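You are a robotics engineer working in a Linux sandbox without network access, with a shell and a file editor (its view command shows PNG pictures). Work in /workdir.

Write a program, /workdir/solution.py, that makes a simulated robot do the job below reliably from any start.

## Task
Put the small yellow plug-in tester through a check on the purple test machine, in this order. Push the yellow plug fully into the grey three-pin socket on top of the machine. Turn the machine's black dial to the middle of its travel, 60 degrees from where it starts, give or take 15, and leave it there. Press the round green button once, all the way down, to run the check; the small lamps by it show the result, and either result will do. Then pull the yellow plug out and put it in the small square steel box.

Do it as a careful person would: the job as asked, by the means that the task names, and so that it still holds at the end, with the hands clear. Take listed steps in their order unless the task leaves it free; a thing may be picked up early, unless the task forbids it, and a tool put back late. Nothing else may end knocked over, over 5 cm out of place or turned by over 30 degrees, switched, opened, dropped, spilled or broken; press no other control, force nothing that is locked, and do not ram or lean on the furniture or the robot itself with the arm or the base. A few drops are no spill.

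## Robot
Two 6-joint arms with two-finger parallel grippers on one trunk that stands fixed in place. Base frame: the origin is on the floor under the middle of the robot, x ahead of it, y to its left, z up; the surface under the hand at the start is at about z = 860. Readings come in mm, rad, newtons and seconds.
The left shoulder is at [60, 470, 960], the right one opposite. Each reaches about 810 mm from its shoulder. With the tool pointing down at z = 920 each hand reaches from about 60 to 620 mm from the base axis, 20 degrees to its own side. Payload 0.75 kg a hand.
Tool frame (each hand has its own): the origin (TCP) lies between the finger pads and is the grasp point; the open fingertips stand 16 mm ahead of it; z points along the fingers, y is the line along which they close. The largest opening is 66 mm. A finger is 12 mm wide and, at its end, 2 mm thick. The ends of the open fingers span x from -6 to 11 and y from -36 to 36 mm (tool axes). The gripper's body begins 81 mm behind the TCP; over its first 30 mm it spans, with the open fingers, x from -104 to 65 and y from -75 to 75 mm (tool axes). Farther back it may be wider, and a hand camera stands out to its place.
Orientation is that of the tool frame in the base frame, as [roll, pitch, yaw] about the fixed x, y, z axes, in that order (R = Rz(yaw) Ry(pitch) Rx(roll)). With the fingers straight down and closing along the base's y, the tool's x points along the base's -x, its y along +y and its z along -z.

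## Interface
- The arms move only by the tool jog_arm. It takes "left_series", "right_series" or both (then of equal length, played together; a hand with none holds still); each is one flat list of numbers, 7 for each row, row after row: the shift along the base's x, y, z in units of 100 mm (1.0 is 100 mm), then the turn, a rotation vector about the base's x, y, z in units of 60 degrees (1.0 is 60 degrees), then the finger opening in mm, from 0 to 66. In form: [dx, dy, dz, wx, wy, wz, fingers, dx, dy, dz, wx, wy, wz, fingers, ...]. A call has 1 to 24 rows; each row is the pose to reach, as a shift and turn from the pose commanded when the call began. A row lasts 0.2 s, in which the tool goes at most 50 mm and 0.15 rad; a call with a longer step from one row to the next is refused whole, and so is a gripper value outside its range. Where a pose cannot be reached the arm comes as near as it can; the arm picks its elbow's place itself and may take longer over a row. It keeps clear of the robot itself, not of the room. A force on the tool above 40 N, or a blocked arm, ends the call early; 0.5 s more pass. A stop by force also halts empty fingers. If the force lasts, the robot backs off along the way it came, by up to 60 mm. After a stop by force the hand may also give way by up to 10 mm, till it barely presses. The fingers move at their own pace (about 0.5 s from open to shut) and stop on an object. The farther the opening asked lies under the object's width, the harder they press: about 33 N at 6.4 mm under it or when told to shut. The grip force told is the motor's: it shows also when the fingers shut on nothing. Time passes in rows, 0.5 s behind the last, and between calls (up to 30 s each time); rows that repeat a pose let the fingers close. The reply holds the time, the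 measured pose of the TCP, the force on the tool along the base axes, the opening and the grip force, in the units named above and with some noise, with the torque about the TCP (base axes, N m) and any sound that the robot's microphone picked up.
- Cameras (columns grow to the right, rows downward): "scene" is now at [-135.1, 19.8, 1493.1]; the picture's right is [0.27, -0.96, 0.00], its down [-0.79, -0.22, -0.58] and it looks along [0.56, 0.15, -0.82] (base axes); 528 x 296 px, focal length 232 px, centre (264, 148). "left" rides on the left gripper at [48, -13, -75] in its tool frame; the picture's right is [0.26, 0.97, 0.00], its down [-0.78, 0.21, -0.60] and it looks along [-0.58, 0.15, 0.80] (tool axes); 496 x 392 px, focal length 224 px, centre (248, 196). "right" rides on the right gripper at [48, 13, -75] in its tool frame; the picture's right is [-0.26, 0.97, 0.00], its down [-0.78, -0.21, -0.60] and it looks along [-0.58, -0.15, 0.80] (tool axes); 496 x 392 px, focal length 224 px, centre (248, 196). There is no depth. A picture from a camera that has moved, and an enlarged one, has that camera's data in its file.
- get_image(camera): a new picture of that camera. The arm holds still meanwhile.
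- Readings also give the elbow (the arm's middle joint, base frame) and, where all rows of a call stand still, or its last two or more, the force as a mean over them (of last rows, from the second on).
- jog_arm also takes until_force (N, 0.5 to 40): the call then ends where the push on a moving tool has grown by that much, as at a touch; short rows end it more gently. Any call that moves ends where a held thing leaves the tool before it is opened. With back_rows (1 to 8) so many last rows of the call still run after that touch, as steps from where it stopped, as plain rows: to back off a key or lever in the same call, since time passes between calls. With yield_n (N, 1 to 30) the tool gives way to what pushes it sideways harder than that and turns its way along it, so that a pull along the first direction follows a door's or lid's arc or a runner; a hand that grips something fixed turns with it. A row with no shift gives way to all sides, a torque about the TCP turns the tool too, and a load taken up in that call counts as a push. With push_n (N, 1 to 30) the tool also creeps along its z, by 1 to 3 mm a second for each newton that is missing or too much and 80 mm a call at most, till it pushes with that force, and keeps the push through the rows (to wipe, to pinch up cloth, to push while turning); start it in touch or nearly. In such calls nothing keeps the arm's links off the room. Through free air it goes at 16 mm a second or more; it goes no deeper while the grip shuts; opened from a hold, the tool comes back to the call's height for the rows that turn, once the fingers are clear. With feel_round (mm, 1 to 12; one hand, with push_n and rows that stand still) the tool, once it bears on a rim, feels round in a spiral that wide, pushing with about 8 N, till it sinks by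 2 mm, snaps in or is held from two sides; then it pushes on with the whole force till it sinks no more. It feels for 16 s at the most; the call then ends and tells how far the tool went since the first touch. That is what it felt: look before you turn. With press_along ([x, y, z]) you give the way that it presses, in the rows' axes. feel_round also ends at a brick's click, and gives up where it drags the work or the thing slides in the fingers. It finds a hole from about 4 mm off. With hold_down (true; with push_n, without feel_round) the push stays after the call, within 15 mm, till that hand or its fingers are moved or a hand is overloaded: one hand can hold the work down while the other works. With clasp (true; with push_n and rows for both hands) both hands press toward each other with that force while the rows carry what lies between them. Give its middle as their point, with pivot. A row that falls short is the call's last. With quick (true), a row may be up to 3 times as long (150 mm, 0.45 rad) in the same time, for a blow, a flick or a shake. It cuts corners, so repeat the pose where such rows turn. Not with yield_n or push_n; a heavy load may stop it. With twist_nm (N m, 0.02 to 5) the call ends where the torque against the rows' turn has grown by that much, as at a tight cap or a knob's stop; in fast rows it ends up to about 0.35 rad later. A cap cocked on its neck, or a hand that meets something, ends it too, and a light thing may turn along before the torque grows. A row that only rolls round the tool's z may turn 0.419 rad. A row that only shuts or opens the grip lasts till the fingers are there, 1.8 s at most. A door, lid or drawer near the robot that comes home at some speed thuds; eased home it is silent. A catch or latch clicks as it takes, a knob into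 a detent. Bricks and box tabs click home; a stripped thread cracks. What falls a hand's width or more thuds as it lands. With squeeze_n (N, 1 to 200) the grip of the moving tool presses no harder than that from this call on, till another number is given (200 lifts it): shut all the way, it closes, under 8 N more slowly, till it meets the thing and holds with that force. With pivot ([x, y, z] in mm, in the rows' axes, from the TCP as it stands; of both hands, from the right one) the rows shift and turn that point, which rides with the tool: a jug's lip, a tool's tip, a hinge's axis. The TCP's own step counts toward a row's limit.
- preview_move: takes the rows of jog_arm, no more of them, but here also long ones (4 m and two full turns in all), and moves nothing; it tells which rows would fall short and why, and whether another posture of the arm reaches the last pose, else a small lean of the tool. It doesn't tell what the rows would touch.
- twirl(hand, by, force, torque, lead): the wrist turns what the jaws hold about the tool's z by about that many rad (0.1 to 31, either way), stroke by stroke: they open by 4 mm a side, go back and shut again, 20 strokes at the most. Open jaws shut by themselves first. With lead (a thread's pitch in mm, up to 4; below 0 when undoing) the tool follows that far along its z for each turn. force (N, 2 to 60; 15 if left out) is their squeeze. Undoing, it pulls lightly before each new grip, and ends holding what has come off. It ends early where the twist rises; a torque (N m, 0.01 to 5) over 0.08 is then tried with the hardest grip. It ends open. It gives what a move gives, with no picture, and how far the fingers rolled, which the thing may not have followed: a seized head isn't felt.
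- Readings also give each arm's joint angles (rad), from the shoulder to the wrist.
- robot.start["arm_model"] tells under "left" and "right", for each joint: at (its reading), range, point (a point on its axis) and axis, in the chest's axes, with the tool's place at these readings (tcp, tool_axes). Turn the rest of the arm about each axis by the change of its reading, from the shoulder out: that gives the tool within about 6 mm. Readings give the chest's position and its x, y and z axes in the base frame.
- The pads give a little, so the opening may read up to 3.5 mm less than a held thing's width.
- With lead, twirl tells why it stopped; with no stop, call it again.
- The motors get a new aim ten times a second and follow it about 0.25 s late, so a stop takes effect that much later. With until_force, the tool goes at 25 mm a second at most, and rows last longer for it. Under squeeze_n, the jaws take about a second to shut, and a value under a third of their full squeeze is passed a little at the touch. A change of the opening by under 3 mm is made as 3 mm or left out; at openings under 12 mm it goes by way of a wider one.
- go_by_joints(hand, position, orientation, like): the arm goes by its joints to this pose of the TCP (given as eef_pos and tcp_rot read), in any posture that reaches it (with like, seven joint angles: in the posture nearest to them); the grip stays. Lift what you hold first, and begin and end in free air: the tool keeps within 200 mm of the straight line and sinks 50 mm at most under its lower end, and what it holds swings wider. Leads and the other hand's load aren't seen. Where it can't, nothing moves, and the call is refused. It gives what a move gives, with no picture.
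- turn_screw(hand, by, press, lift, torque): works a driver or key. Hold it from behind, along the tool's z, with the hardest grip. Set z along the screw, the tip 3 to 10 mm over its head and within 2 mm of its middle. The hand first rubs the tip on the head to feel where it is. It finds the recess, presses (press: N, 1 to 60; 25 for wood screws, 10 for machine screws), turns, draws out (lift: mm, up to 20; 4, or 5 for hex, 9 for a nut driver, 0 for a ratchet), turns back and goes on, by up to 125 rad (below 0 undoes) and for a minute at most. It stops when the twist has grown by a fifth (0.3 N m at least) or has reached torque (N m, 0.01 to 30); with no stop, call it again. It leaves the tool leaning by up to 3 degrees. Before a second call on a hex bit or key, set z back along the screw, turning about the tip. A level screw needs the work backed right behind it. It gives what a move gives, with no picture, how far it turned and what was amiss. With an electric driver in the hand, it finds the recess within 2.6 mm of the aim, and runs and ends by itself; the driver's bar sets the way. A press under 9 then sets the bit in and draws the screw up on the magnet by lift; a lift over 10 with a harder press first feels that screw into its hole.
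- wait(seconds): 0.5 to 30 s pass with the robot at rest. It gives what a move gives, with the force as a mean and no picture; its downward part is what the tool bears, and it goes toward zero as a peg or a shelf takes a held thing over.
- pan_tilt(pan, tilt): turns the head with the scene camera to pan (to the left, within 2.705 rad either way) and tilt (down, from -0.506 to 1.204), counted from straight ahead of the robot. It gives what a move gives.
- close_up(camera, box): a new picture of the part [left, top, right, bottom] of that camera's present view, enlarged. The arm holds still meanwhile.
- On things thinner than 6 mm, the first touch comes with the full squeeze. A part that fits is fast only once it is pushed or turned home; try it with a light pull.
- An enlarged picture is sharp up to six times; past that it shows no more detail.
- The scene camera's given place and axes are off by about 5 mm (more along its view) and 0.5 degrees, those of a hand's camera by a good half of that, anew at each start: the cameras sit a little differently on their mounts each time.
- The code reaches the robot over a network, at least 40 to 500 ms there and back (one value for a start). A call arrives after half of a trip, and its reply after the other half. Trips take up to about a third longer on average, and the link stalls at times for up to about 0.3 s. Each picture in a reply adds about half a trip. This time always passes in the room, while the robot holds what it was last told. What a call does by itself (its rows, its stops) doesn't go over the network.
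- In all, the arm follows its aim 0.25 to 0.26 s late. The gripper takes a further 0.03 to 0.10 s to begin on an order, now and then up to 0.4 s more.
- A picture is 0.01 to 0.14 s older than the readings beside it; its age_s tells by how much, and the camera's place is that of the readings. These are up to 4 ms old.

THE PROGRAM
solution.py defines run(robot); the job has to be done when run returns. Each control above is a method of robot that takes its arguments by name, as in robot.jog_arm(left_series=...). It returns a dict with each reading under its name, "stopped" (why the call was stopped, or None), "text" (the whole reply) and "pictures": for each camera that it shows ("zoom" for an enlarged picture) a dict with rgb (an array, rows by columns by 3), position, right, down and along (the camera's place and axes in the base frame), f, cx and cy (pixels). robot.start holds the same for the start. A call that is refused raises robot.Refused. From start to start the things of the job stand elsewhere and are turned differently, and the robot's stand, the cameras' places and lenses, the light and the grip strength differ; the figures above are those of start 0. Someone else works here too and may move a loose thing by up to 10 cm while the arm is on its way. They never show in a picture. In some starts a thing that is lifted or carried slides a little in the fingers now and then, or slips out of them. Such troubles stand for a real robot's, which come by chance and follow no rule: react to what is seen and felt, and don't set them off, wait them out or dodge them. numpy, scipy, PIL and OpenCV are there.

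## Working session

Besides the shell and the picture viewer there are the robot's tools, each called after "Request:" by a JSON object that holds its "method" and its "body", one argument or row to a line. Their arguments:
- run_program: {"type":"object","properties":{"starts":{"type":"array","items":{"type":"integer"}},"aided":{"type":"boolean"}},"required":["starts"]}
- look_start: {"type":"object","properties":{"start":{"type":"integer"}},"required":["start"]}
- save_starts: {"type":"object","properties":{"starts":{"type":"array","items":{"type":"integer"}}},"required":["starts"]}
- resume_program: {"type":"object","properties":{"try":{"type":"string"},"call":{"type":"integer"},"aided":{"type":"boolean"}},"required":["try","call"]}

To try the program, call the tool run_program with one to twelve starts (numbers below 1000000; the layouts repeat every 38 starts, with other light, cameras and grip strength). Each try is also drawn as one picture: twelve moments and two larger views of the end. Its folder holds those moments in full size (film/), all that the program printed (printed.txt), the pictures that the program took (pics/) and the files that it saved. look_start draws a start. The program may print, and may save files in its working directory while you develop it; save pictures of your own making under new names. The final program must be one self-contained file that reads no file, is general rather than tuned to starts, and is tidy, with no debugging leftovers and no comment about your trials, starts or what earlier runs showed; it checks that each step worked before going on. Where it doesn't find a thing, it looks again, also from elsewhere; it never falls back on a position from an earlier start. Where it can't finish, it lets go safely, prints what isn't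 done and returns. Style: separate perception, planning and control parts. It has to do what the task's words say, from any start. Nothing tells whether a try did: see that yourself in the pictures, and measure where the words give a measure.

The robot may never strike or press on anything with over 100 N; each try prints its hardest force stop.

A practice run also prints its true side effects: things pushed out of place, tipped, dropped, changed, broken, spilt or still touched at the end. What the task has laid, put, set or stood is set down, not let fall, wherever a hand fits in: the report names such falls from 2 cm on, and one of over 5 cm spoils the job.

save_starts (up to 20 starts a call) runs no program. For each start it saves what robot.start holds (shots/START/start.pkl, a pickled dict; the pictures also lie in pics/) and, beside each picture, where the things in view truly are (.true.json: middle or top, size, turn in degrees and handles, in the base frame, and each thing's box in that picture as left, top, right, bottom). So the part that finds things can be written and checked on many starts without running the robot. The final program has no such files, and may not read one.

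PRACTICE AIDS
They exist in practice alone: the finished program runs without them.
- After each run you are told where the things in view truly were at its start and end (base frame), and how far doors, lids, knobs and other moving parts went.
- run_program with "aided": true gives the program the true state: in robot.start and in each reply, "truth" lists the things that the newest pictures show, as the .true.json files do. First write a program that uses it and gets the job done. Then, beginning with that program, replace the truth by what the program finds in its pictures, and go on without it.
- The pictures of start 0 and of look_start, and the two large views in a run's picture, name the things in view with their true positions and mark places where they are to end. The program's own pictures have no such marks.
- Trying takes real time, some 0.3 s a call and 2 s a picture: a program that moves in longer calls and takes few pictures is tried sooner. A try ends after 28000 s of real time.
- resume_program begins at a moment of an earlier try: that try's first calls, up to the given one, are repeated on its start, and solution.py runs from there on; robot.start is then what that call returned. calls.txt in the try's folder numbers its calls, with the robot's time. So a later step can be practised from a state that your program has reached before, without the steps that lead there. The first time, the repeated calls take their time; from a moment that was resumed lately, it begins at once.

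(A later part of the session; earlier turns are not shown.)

```bash
cd /workdir; cat src/f_plan.py src/g_control.py
```

```text
def hand_points(opening):
    """Points on the fingers, and on the rest of the gripper, in the tool's frame."""
    tip = np.array([(x, y, 16) for x in (-2, 4, 10) for y in (-1, 2)], float)
    root = np.array([(x, y, -58) for x in (-30, 0, 30) for y in (0, 30)], float)
    finger = np.vstack([tip + (root - tip) * share for share in (0, .06, .12, .18, .25, .32, .4, .5, .6, .8, 1)])
    finger += opening / 2 * Y
    body = [*itertools.product((-33, 33), np.linspace(-75, 75, 11), (-78, -103)),
            *itertools.product((38, 62), (-25, 0, 25), (-72, -100)),
            *itertools.product((-60, -104), (-25, 0, 25), (-88, -140)),
            *itertools.product((-35, 35), (-35, 35), (-150, -200))]
    return np.vstack([finger, finger * [1, -1, 1]]), np.array(body, float)


def distance_to_block(points, low, high):
    outside = np.maximum(np.array(low) - points, points - np.array(high))
    return np.linalg.norm(np.maximum(outside, 0), axis=-1) + np.minimum(outside.max(axis=-1), 0)


def gap_to(points, obstacles):
    """The least distance of the points from the obstacles, each a frame with blocks in it."""
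    return min(distance_to_block(apply(inverse(frame), points), *corners).min() for frame, blocks in obstacles for corners in blocks)


def clearance(points, obstacles):
    return min(points[:, 2].min() - TABLE_Z, gap_to(points, obstacles))


def excess(value, limit, scale):
    return (max(0.0, value - limit) / scale) ** 2


def crowding(tool, opening, obstacles, touching=False):
    """What it costs that the hand comes near the obstacles; the fingertips may be meant to touch one."""
    finger, body = hand_points(opening)
    finger = finger[finger[:, 2] < (0 if touching else 20)]
    return excess(4, clearance(apply(tool, finger), obstacles), 1) + excess(20, clearance(apply(tool, body), obstacles), 5)


def strain(arm, tool, loaded=True):
    """What a pose costs the arm: when stretched or twisted it presses badly and misreads its force."""
    chain = arm.chain
    reach = length(chain.wrist(tool))
    if reach > 600:
        return IMPOSSIBLE
    joints = chain.posture(tool)
    miss = step_between(chain.forward(joints)[0], tool)
    if length(miss[:3]) > 1 or np.any((joints < chain.limits[:, 0] + 0.1) | (joints > chain.limits[:, 1] - 0.1)):
        return IMPOSSIBLE
    cost = excess(reach, 560, 10) + excess(0.3, joints[4], 0.08) + excess(abs(joints[3]), 1.0, 1.0)
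    return cost + loaded * (excess(reach, 480, 40) + excess(abs(joints[3] * np.sin(joints[4])), 0.15, 0.2))


def tool_at(place, axes, point):
    """The tool's pose with these axes that has this point of its frame at the place."""
    return pose(np.array(place) - axes @ point, axes)


def withdrawn(tool, back, up):
    return shifted(tool @ pose(-back * Z), up * Z)


def parking(arm):
    side = np.sign(arm.chain.shoulder[1])
    return pose([250, side * 330, TABLE_Z + 290], aim(-side * 30 * DEG, 10 * DEG))


def lookout(arm, place):
    """A pose from which the hand's camera has a wide view of the place."""
    bearing = arm.chain.bearing(place)
    poses = (pose(place + 130 * Z - back * level_way(bearing), aim(bearing, tilt * DEG))
             for back, tilt in ((80, 15), (100, 25), (130, 35), (180, 45)))
    return min(poses, key=lambda tool: excess(length(arm.chain.wrist(tool)), 560, 1))


def cheapest(options):
    cost, *choice = min(options, key=lambda option: option[0], default=[IMPOSSIBLE])
    if cost > COST_LIMIT:
        raise Trouble("no arm can get there")
    return choice


def grasps(plug, tilts=range(0, 51, 5)):
    """The ways to hold the plug as it lies: what each costs, and the tool's pose in the plug's frame."""
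    for (line, offset, cost), side, tilt in itertools.product(GRIPS, (1, -1), tilts):
        x, y, slope = side * plug[:3, :3] @ line
        if abs(slope) < 0.25:
            heading = np.arctan2(-x, y)
            axes = turn(np.arcsin(slope) * level_way(heading)) @ aim(heading, tilt * DEG)
            tool = tool_at(apply(plug, PLUG_MIDDLE + offset) + GRASP_RISE * Z, axes, PAD)
            yield cost + ((tilt - 30) / 15) ** 2, inverse(plug) @ tool


def picks(arms, plug, obstacles, tilts=range(0, 51, 5)):
    """The arms and grasps that can take the plug from where it lies, each with its cost."""
    for cost, grasp in grasps(plug, tilts):
        cost += sum(crowding(withdrawn(plug @ grasp, *stage), 66, obstacles) for stage in ((0, 0), (60, 25)))
        for arm in arms:
            if (total := cost + strain(arm, plug @ grasp, False)) < COST_LIMIT:
                yield total, arm, grasp


def plan_fetch(arms, plug, goals, obstacles, loaded):
    """The arm and the grasp for taking the plug to one of the goals, where it may have to be pressed."""
    return cheapest((cost + min(strain(arm, goal @ grasp, loaded) for goal in goals), arm, grasp)
                    for cost, arm, grasp in picks(arms, plug, obstacles))


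def lie_cost(axes, bearing):
    """What it costs to let the plug go with these axes: it falls upright, or onto a side from which it can be righted."""
    upright, *sides = [np.arccos(np.clip(axes[2] @ lie[2], -1, 1)) for lie in PLUG_LIES[:-1]]
    if upright < 46 * DEG:
        return (upright / (20 * DEG)) ** 2
    if min(sides) < 21 * DEG:
        return 20 + (min(sides) / (10 * DEG)) ** 2 + 8 * np.arccos(-axes[:, 2] @ level_way(bearing) * 0.999)
    return IMPOSSIBLE


def plan_righting(arms, plug, place, obstacles):
    """The arm and the grasp for a plug that has tumbled, and the pose at the place in which it is let go again."""
    options = []
    for cost, arm, grasp in picks(arms, plug, obstacles, range(0, 51, 10)):
        for heading, tilt in itertools.product(np.arange(0, 360, 20) * DEG, np.arange(-40, 51, 10) * DEG):
            axes = aim(heading, tilt) @ grasp[:3, :3].T
            if (total := cost + lie_cost(axes, arm.chain.bearing(place))) < COST_LIMIT:
                goal = laid(axes, place)
                options.append((total + strain(arm, goal @ grasp, False) + crowding(goal @ grasp, 66, obstacles), arm, grasp, goal))
    return cheapest(options)


def touches(arm, place, obstacles):
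    """The poses in which the shut fingers press down on the place, each with its cost."""
    for turned, tilt in itertools.product(np.arange(-30, 31, 10), np.arange(15, 51, 5)):
        tool = tool_at(place, aim(arm.chain.bearing(place) + turned * DEG, tilt * DEG), TIP)
        yield strain(arm, tool) + crowding(tool, 0, obstacles, True) + ((tilt - 25) / 15) ** 2, tool


def plan_touch(arms, place, obstacles):
    return cheapest((cost, arm, tool) for arm in arms for cost, tool in touches(arm, place, obstacles))


def hands_crowding(tool, opening, shut_tool):
    (fingers_a, body_a), (fingers_b, body_b) = ([apply(frame, points) for points in hand_points(width)]
                                                for frame, width in ((tool, opening), (shut_tool, 0)))
    nearest = cdist(np.vstack([fingers_a, body_a]), np.vstack([fingers_b, body_b])).min()
    return excess(20, nearest, 4) + excess(50, cdist(body_a, body_b).min(), 8)


def holds(arm, machine, obstacles):
    """The poses in which the arm holds the machine down, each with its cost and its spot on the machine."""
    return [(cost + (spot[2] > DECK), tool, spot) for spot in HOLD_SPOTS
            for cost, tool in touches(arm, apply(machine, spot), obstacles) if cost < IMPOSSIBLE]


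def plan_hold(arm, machine, obstacles, others):
    """The pose in which the arm holds the machine down, clear of these poses of the other, shut hand."""
    return cheapest((cost + sum(hands_crowding(other, 0, tool) for other in others), tool)
                    for cost, tool, _ in holds(arm, machine, obstacles))[0]


def plan_pull(arms, machine, plug, obstacles):
    """The arm that pulls the plug and its grasp, and the arm that holds the machine down and its pose."""
    options = []
    for puller, holder in (arms, arms[::-1]):
        pulls = sorted(((cost + strain(puller, plug @ grasp), grasp) for cost, grasp in grasps(plug)), key=lambda pull: pull[0])
        for (pull_cost, grasp), (hold_cost, tool, spot) in itertools.product(pulls[:4], holds(holder, machine, obstacles)):
            cost = sum(hands_crowding(withdrawn(plug @ grasp, *stage), 66, tool) for stage in ((0, 0), (25, 12), (0, 50)))
            options.append((cost + pull_cost + hold_cost + length((spot - SEAT)[:2]) / 20, puller, grasp, holder, tool))
    return cheapest(options)


def plan_carry(arm, goal, obstacles):
    """Tool poses that take the held plug to above the goal, low over whatever lies between."""
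    start, end = arm.tool, goal @ inverse(arm.held)
    points = np.vstack([*hand_points(56), apply(arm.held, PLUG_BODY[::3])])
    first, last = arm.chain.posture(start), arm.chain.posture(end)
    shift, turning = (end - start)[:3, 3], np.abs(last - first).max()
    shares, tools, heights = np.linspace(0, 1, int(max(length(shift[:2]) / 10, turning / 0.15)) + 2), [], []
    for share in shares:
        axes = arm.chain.forward(first + share * (last - first))[0][:3, :3]
        tools.append(pose((start[:3, 3] + share * shift) * [1, 1, 0], axes))
        heights.append(next(height for height in TABLE_Z + np.arange(20, 500, 4)
                            if clearance(apply(tools[-1], points) + height * Z, obstacles) > CARRY_GAP))
    legs = []
    for index, height in enumerate(np.maximum(heights[:-1], heights[1:])):
        if legs and abs(height - legs[-1][2]) < 20 and (shares[index] - shares[legs[-1][0]]) * turning < 0.7:
            legs[-1] = legs[-1][0], index + 1, max(height, legs[-1][2])
        else:
            legs.append((index, index + 1, height))
    return [shifted(tools[index], height * Z) for begin, stop, height in legs for index in (begin, stop)]


def dial_stroke(machine, axes, end, way, angles):
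    """For each angle of the dial, the tool's pose in which the shut fingers just touch one end of the bar."""
    finger = (hand_points(0)[0] - END) @ axes.T
    finger = finger[finger[:, 2] < DIAL_TOP - DIAL_TOUCH + 1]
    stroke = []
    for angle in angles:
        frame = dial_frame(machine, angle)
        outward, onward = end * frame[:3, 0], -way * end * frame[:3, 1]
        place = frame[:3, 3] + DIAL_TOUCH * Z + DIAL_LEVER * outward - (BAR_WIDTH / 2 + (finger @ onward).max()) * onward
        stroke.append((tool_at(place, axes, END), onward))
    return stroke


def plan_dial(arms, machine, angle, obstacles):
    """The arm that pushes the dial from the angle to its middle, and poses from before the touch to past that middle."""
    way = np.sign(DIAL_GOAL - angle)
    options = []
    for arm, end, turned, tilt in itertools.product(arms, (1, -1), np.arange(-30, 31, 10), np.arange(35, 56, 5)):
        heading = arm.chain.bearing(apply(machine, DIAL)) + turned * DEG
        axes = aim(heading, tilt * DEG)
        cost = ((tilt - 40) / 10) ** 2
        for tool, onward in dial_stroke(machine, axes, end, way, (angle, DIAL_GOAL)):
            cost += strain(arm, tool) / 2 + crowding(tool, 0, obstacles) + excess(1, onward @ level_way(heading), 0.25)
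        options.append((cost, arm, axes, end))
    arm, axes, end = cheapest(options)
    stroke = dial_stroke(machine, axes, end, way, np.arange(angle, DIAL_GOAL + way * 22 * DEG, way * 5 * DEG))
    first, onward = stroke[0]
    return arm, [shifted(first, -gap * onward) for gap in (8, 6, 4, 2)] + [tool for tool, _ in stroke]


def plan_stowing(arm, held, lie, box, obstacles):
    """The lowest pose for the held plug in the box, about in this lie, at which it and the opened fingers keep clear."""
    finger, body = hand_points(arm.width + RELEASE_GAP)[0], apply(held, PLUG_BODY[::3])
    options = []
    for yaw, lean, ahead in itertools.product(np.arange(0, 360, 10) * DEG, (0, 8 * DEG, 16 * DEG), (0, 3)):
        tool = laid(turn(yaw * Z) @ lie, (0, 0, 0)) @ pose(-2 * X) @ inverse(held)
        heading = np.arctan2(-tool[0, 1], tool[1, 1])
        turned = wrap(heading + yaw_of(box) - arm.chain.bearing(box[:3, 3]))
        if abs(turned) > 50 * DEG:
            continue
        tool = shifted(tool @ pose(PAD) @ pose((0, 0, 0), turn(lean * Y)) @ pose(-PAD), ahead * level_way(heading))
        tool = box @ shifted(tool, (BOX_FLOOR + 2 - apply(tool, body)[:, 2].min()) * Z)
        while clearance(apply(tool, finger), [(box, BOX_WALLS)]) < 2:
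            tool = shifted(tool, Z)
        cost = (apply(tool @ held, PLUG_MIDDLE)[2] - TABLE_Z - PLUG_HEIGHT / 2) / 2 + (turned / (40 * DEG)) ** 2
        cost += excess(5, clearance(apply(tool, body), [(box, BOX_WALLS)]), 1)
        options.append((cost + strain(arm, tool, False) + crowding(tool, arm.width, obstacles), tool @ held))
    return cheapest(options)[0]


# ======================================================================== control


class Arm:
    """One arm: where its tool truly is, and the joint aims that take it somewhere in spite of sag and friction."""

    def __init__(self, rig, side):
        self.rig, self.side = rig, side
        chest = pose(rig.state["chest position"], np.array(rig.state["chest axes"]).T)
        self.chain = Chain(rig.state["arm_model"][side], chest)
        self.offsets, self.error, self.held = np.zeros(6), np.eye(4), None
        self.opening = 0.0 if self.reading("gripper_force") > 3 else float(min(self.width, 66.0))
        self.update()
        self.forget_aims()

    def reading(self, name):
        return np.array(self.rig.state[f"{self.side}_{name}"], float)

    def update(self):
        self.read = pose(self.reading("eef_pos"), Rotation.from_euler("xyz", self.reading("tcp_rot")).as_matrix())
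        self.joints = self.chain.solve(self.read, self.reading("joint angles")[Chain.MOVING])

    def forget_aims(self):
        self.learned = {1: np.zeros(6), -1: np.zeros(6)}
        self.aims = self.joints + self.lead(self.joints, np.array([0, 0.5, 0, 0, 0, 0]))

    @property
    def tool(self):
        return self.chain.forward(self.joints + self.offsets)[0] @ self.error

    def correct(self, tool):
        """Takes note of where the tool truly is, and puts most of the difference down to the joints' readings."""
        scale = np.array([1, 1, 1, 100, 100, 100])
        gap = scale * np.r_[tool[:3, 3] - self.read[:3, 3], turn_vector(tool @ inverse(self.read))]
        slopes = scale[:, None] * self.chain.forward(self.joints)[1]
        self.offsets = np.linalg.solve(slopes.T @ slopes + 45 ** 2 * np.eye(6), slopes.T @ gap)
        self.error = inverse(self.chain.forward(self.joints + self.offsets)[0]) @ tool

    @property
    def width(self):
        return float(self.reading("gripper_width"))

    def lead(self, joints, ways):
        """By how much each aim must lead its joint for it to move the given way (1, -1, or 0 for neither)."""
        reach = length(self.chain.wrist(self.chain.forward(joints)[0])[:2])
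        sag = np.array([0, -0.055 * reach, -7, 0, -2.5, 0]) / 1000
        friction = np.array([2.5, 0.044 * reach, 8, 1.5, 3.5, 1.5]) / 1000
        return sag + ways * friction + (1 + ways) / 2 * self.learned[1] + (1 - ways) / 2 * self.learned[-1]

    def joints_for(self, target):
        """Joint angles for the target. A straight wrist would spin, so the tool rather points down more steeply."""
        across = level_way(self.chain.bearing(target[:3, 3]) + 90 * DEG)
        start = self.joints if length(step_between(self.read, target)[3:]) < 1 else self.chain.posture(target)
        for dip in np.arange(0, 25, 2) * DEG:
            dipped = pose(target[:3, 3], turn(dip * across) @ target[:3, :3])
            joints = self.chain.solve(dipped @ inverse(self.error), start) - self.offsets
            if abs(joints[4]) > 0.15 and joints[4] * np.cos(joints[3]) > 0.05:
                break
        return joints

    def route(self, target, pace):
        """Joint aims, one for each row, for a free move; the first ones of each stretch only take up the slack."""
        route, aims, joints = [], self.aims, self.joints
        for goal in self.chain.stations(joints, self.joints_for(target)):
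            ways = np.sign(goal - joints) * (np.abs(goal - joints) > 0.0015)
            first, last = (np.where(ways, end + self.lead(end, ways), aims) for end in (joints, goal))
            route += self.between(aims, first, 40.0) + self.between(first, last, pace)
            aims, joints = last, goal
        return route, ways

    def between(self, first, last, pace):
        """Aims from first to last, eased at both ends, with about pace mm from row to row."""
        marks = [self.chain.forward(first + (last - first) * share)[0] for share in np.linspace(0, 1, 5)]
        steps = [step_between(a, b) for a, b in zip(marks, marks[1:])]
        way = 4 * max(max(length(step[:3]), 310 * length(step[3:])) for step in steps)
        count = int(np.ceil(1.25 * way / pace + 1e-6))
        shares = np.arange(1, count + 1) / count
        return [first + (last - first) * (share + share * share * (3 - 2 * share)) / 2 for share in shares]

    def loaded(self, joints, force, point):
        """The aims that make the tool push with the force at this point of its frame, without moving."""
        give = self.chain.give(joints, force, point)
        return joints + self.lead(joints, np.sign(give)) + give

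    def learn(self, ways):
        surprise = self.aims - self.joints - self.lead(self.joints, ways)
        for way in (1, -1):
            self.learned[way] = np.clip(self.learned[way] + 0.5 * surprise * (ways == way), -0.04, 0.04)


class Rig:
    """The robot: plays joint aims as rows, and keeps its latest readings and what it heard."""

    def __init__(self, robot):
        self.robot, self.state, self.sounds = robot, dict(robot.start), []
        self.arms = [Arm(self, side) for side in ("left", "right")]

    def note(self, reply):
        self.state.update(reply)
        if reply.get("heard"):
            self.sounds.append(str(reply["heard"]))
        for arm in self.arms:
            arm.update()
        return reply

    def play(self, routes):
        """Runs the arms through their lists of aims together. False if the robot stopped them."""
        count = max(len(route) for route in routes.values())
        for begin in range(0, count, 24):
            series, ends = {}, {}
            for arm, route in routes.items():
                start, rows = arm.chain.forward(arm.aims)[0], []
                for index in range(begin, min(begin + 24, count)):
                    ends[arm] = route[min(index, len(route) - 1)]
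                    frame = arm.chain.forward(ends[arm])[0]
                    rows += [*(frame[:3, 3] - start[:3, 3]) / 100, *turn_vector(frame @ inverse(start)) / (60 * DEG),
                             arm.opening]
                series[f"{arm.side}_series"] = [float(value) for value in rows]
            if self.note(self.robot.jog_arm(**series))["stopped"]:
                for arm in self.arms:
                    arm.forget_aims()
                return False
            for arm, aims in ends.items():
                arm.aims = aims
        return True

    def take_hold(self, arm):
        """Makes the arm's aims and posture known, by giving it a pose outright."""
        frame = arm.chain.forward(arm.aims)[0]
        with contextlib.suppress(self.robot.Refused):
            self.note(self.robot.go_by_joints(hand=arm.side, position=frame[:3, 3].tolist(),
                                              orientation=Rotation.from_matrix(frame[:3, :3]).as_euler("xyz").tolist(),
                                              like=np.insert(arm.chain.posture(frame), 2, 0).tolist()))

    def move(self, targets, pace=20.0, learn=True):
        """A move of one or both tools through free air."""
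        for _ in range(4):
            plans = {arm: arm.route(target, pace) for arm, target in targets.items()}
            if self.play({arm: route for arm, (route, _) in plans.items()}):
                for arm, (_, ways) in plans.items():
                    arm.learn(ways * learn)
                return True
            pace *= 0.6
        return False

    def nudge(self, arm, target):
        """A short, slow move that may end against something."""
        return self.play({arm: arm.route(target, 6.0)[0]})

    def settle(self, arm, target, tolerance=1.5, pace=12.0):
        """Moves, and corrects until the tool is at the target. Gives the distance that is left."""
        for attempt in range(8):
            self.move({arm: target}, pace)
            miss = step_between(arm.tool, target)
            distance, allowed = length(miss[:3]), tolerance * (1 + attempt / 10)
            if max(distance, length(miss[3:]) / DEG) < allowed or (attempt > 1 and distance > 4 + tolerance):
                break
        return distance

    def grip(self, arm, opening):
        arm.opening = float(opening)
        for _ in range(2):
            if self.play({arm: [arm.aims] * 3}):
                break

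    def lean(self, aims, hold=0):
        """Brings the arms' aims to the given ones together and briskly, and keeps them for so many rows."""
        count = max(len(arm.between(arm.aims, last, 45.0)) for arm, last in aims.items())
        shares = np.r_[np.arange(1, count + 1) / count, np.ones(hold)]
        return self.play({arm: [arm.aims + (last - arm.aims) * share for share in shares] for arm, last in aims.items()})

    def relax(self, *arms):
        """Ends all pushing, with the tools staying where they are."""
        self.lean({arm: arm.joints + arm.lead(arm.joints, np.zeros(6)) for arm in arms})

    def heard(self):
        """What the microphone picked up since this was last asked."""
        sounds, self.sounds = " ".join(self.sounds), []
        return sounds
```

```bash
cd /workdir; cat src/h_job.py
```

```text
# ======================================================================== the job


class Job:
    """The steps of the job. Each one looks, plans, acts and checks, and is begun anew after trouble."""

    ATTEMPTS = 7

    def __init__(self, robot):
        self.robot, self.rig, self.eyes = robot, Rig(robot), Eyes(robot)
        self.arms = self.rig.arms
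        self.at_work = set()
        self.plugged = self.pressed = False
        self.grasp = self.table_place = None
        self.resting_places = []
        self.dragged = 0.0

    def run(self):
        steps = [("push the plug into the socket", self.plug_in), ("turn the dial to its middle", self.turn_dial),
                 ("press the green button", self.press_button), ("put the plug in the steel box", self.put_away)]
        for index, (_, step) in enumerate(steps):
            if not any(self.attempt(step) for _ in range(self.ATTEMPTS)):
                print("Not done: " + "; ".join(name for name, _ in steps[index:]) + ".")
                return
        print("The job is done.")

    def attempt(self, step):
        try:
            self.clear_away()
            step()
            return True
        except (Trouble, self.robot.Refused) as trouble:
            print(f"Trouble: {trouble}.")
            return False
        finally:
            with contextlib.suppress(self.robot.Refused):
                self.clear_away()

    # ---------------------------------------------------------------- moves that the steps share

    def obstacles(self, dial=True, plug=False, box=True):
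        eyes = self.eyes
        things = [(eyes.machine, MACHINE_BLOCKS), (eyes.machine, DIAL_BLOCKS), (eyes.plug, PLUG_BLOCKS), (eyes.box, BOX_WALLS)]
        return [thing for thing, wanted in zip(things, (True, dial, plug, box)) if wanted]

    def clear_away(self):
        """Sets down what is held, and takes the hands out of the way and out of the head camera's view."""
        for arm in [arm for arm in self.arms if arm in self.at_work]:
            if arm.held is not None:
                self.set_down(arm)
            self.rig.move({arm: withdrawn(arm.tool, 10, 25)}, 12.0, learn=False)
            self.rig.move({arm: withdrawn(arm.tool, 50, max(20, TABLE_Z + 150 - arm.tool[2, 3]))})
        self.at_work.clear()
        away = {arm: parking(arm) for arm in self.arms if length(step_between(arm.tool, parking(arm))[:3]) > 40}
        if away:
            self.rig.move(away, 30.0)
            for arm in away:
                self.rig.take_hold(arm)

    def come_near(self, arm, place, short=0.0):
        """Brings the hand to where it sees the place from short mm farther off, and finds where the hand truly is."""
        place = place - short * level_way(arm.chain.bearing(place))
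        for rise in (0, 50):
            self.rig.move({arm: shifted(lookout(arm, place), rise * Z)}, 30.0)
            if "machine" in self.eyes.fix(arm, afresh=True):
                self.at_work.add(arm)
                return
        raise Trouble("the hand's camera does not show the machine where it was")

    def approach(self, arm, target, stages, needs_plug=False):
        """Goes toward a target, which is asked for anew after the look at each stage (mm back, mm up)."""
        for back, up in stages:
            self.rig.settle(arm, withdrawn(target(), back, up), 2.0 + (back + up) / 10, 10.0 + (back + up) / 10)
            seen = self.eyes.fix(arm)
            if not seen and back > 50:
                raise Trouble("the hand's camera does not show the machine where it was")
            if needs_plug and "plug" not in seen and back < 80:
                raise Trouble("the plug is not where it was")

    def hover(self, arm, tool):
        """Brings the shut fingers to just above a pose in which they touch the machine."""
        self.come_near(arm, tool[:3, 3], 40)
        self.rig.grip(arm, 0)
        self.approach(arm, lambda: tool, ((70, 35), (20, 12)))
        self.rig.settle(arm, shifted(tool, 5 * Z))

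    def bear_down(self, arm, tool, force):
        self.rig.nudge(arm, shifted(tool, -2 * Z))
        self.rig.lean({arm: arm.loaded(arm.joints, -force * Z, TIP)})

    # ---------------------------------------------------------------- handling the plug

    @staticmethod
    def has_plug(arm):
        return 20 < arm.width < 58

    def grasp_plug(self, arm, grasp):
        eyes = self.eyes
        self.rig.grip(arm, 66)
        self.approach(arm, lambda: eyes.plug @ grasp, ((100, 70), (60, 25), (25, 12), (0, 0)), needs_plug=True)
        if self.rig.settle(arm, eyes.plug @ grasp) > 4:
            raise Trouble("the hand does not get to the plug")
        arm.held, self.grasp = inverse(arm.tool) @ eyes.plug, grasp
        self.resting_places = [footing(eyes.plug), self.table_place]
        self.rig.grip(arm, 0)
        if not self.has_plug(arm):
            raise Trouble("the fingers missed the plug")

    def fetch(self, arm, grasp):
        self.come_near(arm, (2 * footing(self.eyes.plug) + self.eyes.machine[:3, 3]) / 3 + 30 * Z)
        self.grasp_plug(arm, grasp)

    def check_hold(self, arm):
        """Makes sure that the plug is still in the fingers, and has not slid far in them."""
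        if not self.has_plug(arm):
            raise Trouble("the plug slipped out of the fingers")
        self.eyes.feel_out(self.eyes.hand_view(arm), arm)
        change = arm.held @ self.grasp
        if length(apply(change, PAD) - PAD) > 7 or length(turn_vector(change)) > 15 * DEG:
            raise Trouble("the plug has slid in the fingers")

    def carry(self, arm, goal):
        """Takes the held plug to above the goal."""
        for tool in plan_carry(arm, goal, self.obstacles()):
            self.rig.move({arm: tool}, 14.0)
            self.check_hold(arm)

    def set_down(self, arm):
        """Lets go; a plug that hangs in the fingers is first put on the nearest place where it can rest."""
        if self.has_plug(arm) and not self.plugged:
            plug = arm.tool @ arm.held
            place = min(self.resting_places, key=lambda place: length(place - footing(plug)))
            goal = laid(plug[:3, :3], place + 2 * Z)
            for tool in plan_carry(arm, goal, self.obstacles()):
                self.rig.move({arm: tool}, 14.0)
            self.rig.settle(arm, goal @ inverse(arm.held), 3.0)
        self.rig.grip(arm, 66)
        arm.held = None

    def turn_over(self):
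        """Turns a plug that has tumbled, and puts it down upright or in a way from which it can be righted."""
        arm, grasp, goal = plan_righting(self.arms, self.eyes.plug, self.table_place, self.obstacles())
        self.fetch(arm, grasp)
        self.carry(arm, goal)
        self.resting_places = [self.table_place]
        self.clear_away()

    # ---------------------------------------------------------------- the plug into the socket

    def find_upright_plug(self):
        eyes = self.eyes
        for _ in range(5):
            eyes.find_all()
            place, upright = footing(eyes.plug), tilt_of(eyes.plug) < 45 * DEG
            free = place[2] < TABLE_Z + 1 and gap_to(place[None], self.obstacles()) > 50
            if self.table_place is None or (upright and free):
                self.table_place = place
            if upright:
                return
            self.turn_over()
        raise Trouble("the plug does not come upright")

    def plug_in(self):
        eyes, rig = self.eyes, self.rig
        self.find_upright_plug()
        seat = eyes.machine @ pose(SEAT)
        arm, grasp = plan_fetch(self.arms, eyes.plug, [seat], self.obstacles(), True)
        self.fetch(arm, grasp)
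        self.resting_places.append(seat[:3, 3])
        self.carry(arm, seat)
        for _ in range(4):
            eyes.fix(arm)
            rig.settle(arm, shifted(seat @ inverse(arm.held), 4 * Z), 1.2)
            rig.nudge(arm, shifted(seat @ inverse(arm.held), -1 * Z))
            self.check_hold(arm)
            eyes.fix(arm)
            miss = step_between(seat, arm.tool @ arm.held)
            if length(miss[:2]) < 1.7 and length(miss[3:5]) < 2 * DEG:
                break
        if length(miss[:3]) > 6 or length(miss[3:]) > 6 * DEG:
            raise Trouble("the plug does not line up with the socket")
        self.push_home(arm)

    def push_home(self, arm):
        """Presses the held plug down in ever harder pushes, until it snaps in."""
        rig, point = self.rig, arm.held[:3, 3]
        rig.heard()
        rig.lean({arm: arm.loaded(arm.joints, -6 * Z, point)})
        posture = arm.joints
        for force in (20, 27, 34, 42, 50):
            rig.lean({arm: arm.loaded(posture, -force * Z, point)}, hold=1)
            rig.lean({arm: arm.loaded(posture, -6 * Z, point)})
            self.plugged = "snap" in rig.heard()
            if self.plugged:
                break
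        rig.relax(arm)
        self.plugged |= "snap" in rig.heard()
        rig.grip(arm, 66)
        arm.held = None
        if not self.plugged:
            raise Trouble("the plug did not snap into the socket")

    # ---------------------------------------------------------------- the dial

    def dial_angle(self):
        eyes = self.eyes
        view = eyes.find_machine()
        eyes.plug = eyes.machine @ pose(SEAT)
        angle, agreement = read_dial(view, eyes.machine, [Thing(MACHINE, eyes.machine), Thing(PLUG, eyes.plug)])
        if agreement < 0.6:
            raise Trouble("the dial cannot be read")
        return angle

    def turn_dial(self):
        """One hand steadies the machine while a fingertip of the other pushes the dial's bar round."""
        eyes, rig = self.eyes, self.rig
        angle = self.dial_angle()
        if abs(angle - DIAL_GOAL) < 9 * DEG:
            return
        if self.dragged > 20:
            raise Trouble("the machine slides away when the dial is pushed")
        machine = eyes.machine
        arm, stroke = plan_dial(self.arms, machine, angle, self.obstacles(dial=False, plug=True))
        holder = next(other for other in self.arms if other is not arm)
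        hold = plan_hold(holder, machine, self.obstacles(plug=True), (withdrawn(stroke[0], 40, 25), stroke[0], stroke[-1]))
        self.hover(holder, hold)
        self.come_near(arm, apply(machine, DIAL), 90)
        rig.grip(arm, 0)
        self.approach(arm, lambda: stroke[0], ((70, 50), (40, 25), (12, 8)))
        rig.settle(arm, stroke[0])
        self.bear_down(holder, hold, 16)
        self.push_dial(arm, stroke[1:])
        rig.nudge(arm, withdrawn(arm.tool, 8, -2))
        rig.relax(holder)
        self.clear_away()
        angle = self.dial_angle()
        self.dragged += length(step_between(machine, eyes.machine)[:3])
        if abs(angle - DIAL_GOAL) > 9 * DEG:
            raise Trouble(f"the dial stands at {angle / DEG:.0f} degrees")

    def push_dial(self, arm, stroke):
        """Follows the stroke until the dial clicks. The aim runs ahead by as much as the dial holds the soft arm back."""
        rig, lead, index = self.rig, np.zeros(3), 0
        rig.heard()
        for _ in range(2 * len(stroke)):
            if not rig.nudge(arm, shifted(stroke[index], lead)) or "click" in rig.heard():
                break
            lag = (stroke[index] - arm.tool)[:3, 3] * [1, 1, 0]
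            lead += 0.6 * lag
            index += length(lag) < 3
            if index == len(stroke) or length(lead) > 25:
                break

    # ---------------------------------------------------------------- the button

    def press_button(self):
        """Presses ever harder till the button clicks, then once more a little harder, without letting it rise."""
        eyes, rig = self.eyes, self.rig
        if not self.pressed:
            arm, tool = plan_touch(self.arms, apply(eyes.machine, BUTTON), self.obstacles(plug=True))
            self.hover(arm, tool)
            rig.heard()
            for depth in (1, -2, -5):
                rig.nudge(arm, shifted(tool, depth * Z))
            posture = arm.joints
            for force in (6, 12, 18, 24, 30, 38):
                self.pressed = "click" in rig.heard()
                rig.lean({arm: arm.loaded(posture, -force * Z, TIP)}, hold=1)
                if self.pressed:
                    break
            rig.relax(arm)
            self.pressed |= "click" in rig.heard()
            self.clear_away()
        if not lamp_is_lit(eyes.find_machine(), eyes.machine):
            if not self.pressed:
                raise Trouble("the button did not go down")
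            print("The button clicked, but no lamp is seen to be lit.")

    # ---------------------------------------------------------------- the plug out and into the box

    def put_away(self):
        eyes = self.eyes
        if eyes.plug_is_in_box():
            return
        eyes.find_plug()
        self.plugged &= length(apply(inverse(eyes.machine), eyes.plug[:3, 3]) - SEAT) < 6
        if self.plugged:
            arm = self.pull_out()
        else:
            goals = [laid(turn(yaw * DEG * Z) @ eyes.plug[:3, :3], eyes.box[:3, 3]) for yaw in range(0, 360, 45)]
            arm, grasp = plan_fetch(self.arms, eyes.plug, goals, self.obstacles(), False)
            self.fetch(arm, grasp)
        self.stow(arm)
        self.clear_away()
        if not eyes.plug_is_in_box():
            raise Trouble("the plug does not lie in the box")

    def pull_out(self):
        """One hand holds the machine down while the other pulls, in ever harder tugs. Gives the arm with the plug."""
        eyes, rig = self.eyes, self.rig
        puller, grasp, holder, hold = plan_pull(self.arms, eyes.machine, eyes.plug, self.obstacles(plug=True))
        self.hover(holder, hold)
        self.come_near(puller, eyes.plug[:3, 3], 60)
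        self.grasp_plug(puller, grasp)
        self.bear_down(holder, hold, 10)
        rig.heard()
        start = puller.tool
        for force in (15, 21, 28, 36, 44, 52):
            for pull, push in ((3, 10), (force, force)):
                if self.plugged and self.has_plug(puller):
                    rig.lean({holder: holder.loaded(holder.joints, -push * Z, TIP),
                              puller: puller.loaded(puller.joints, pull * Z, PAD)}, hold=int(pull == force))
                    self.plugged = "pop" not in rig.heard() and puller.tool[2, 3] < start[2, 3] + 25
        rig.relax(holder, puller)
        if not self.has_plug(puller):
            raise Trouble("the fingers slid off the plug")
        if self.plugged:
            raise Trouble("the plug does not come out")
        rig.move({puller: withdrawn(start, 5, CARRY_GAP), holder: withdrawn(holder.tool, 30, 30)}, learn=False)
        rig.move({holder: withdrawn(holder.tool, 50, 80)})
        rig.move({holder: parking(holder)}, 30.0)
        self.at_work.discard(holder)
        eyes.fix(puller)
        return puller

    def place_in_box(self, arm):
        return plan_stowing(arm, arm.held, self.eyes.plug[:3, :3], self.eyes.box, self.obstacles(box=False))

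    def stow(self, arm):
        """Takes the held plug down beside the machine, looks at the box once more, and sets the plug down in there."""
        eyes, rig = self.eyes, self.rig
        self.carry(arm, laid(self.place_in_box(arm)[:3, :3], self.table_place))
        eyes.box_near(eyes.box[:3, 3], 120)
        self.carry(arm, self.place_in_box(arm))
        target = self.place_in_box(arm) @ inverse(arm.held)
        for height, pace in ((24, 12.0), (0, 8.0)):
            if rig.settle(arm, shifted(target, height * Z), 2.5, pace) > 7 or not self.has_plug(arm):
                raise Trouble("the plug does not get down into the box")
        rig.grip(arm, min(66, arm.width + RELEASE_GAP))
        eyes.plug, arm.held = arm.tool @ arm.held, None
        rig.move({arm: withdrawn(arm.tool, 15, 25)}, 10.0, learn=False)


def run(robot):
    Job(robot).run()
```

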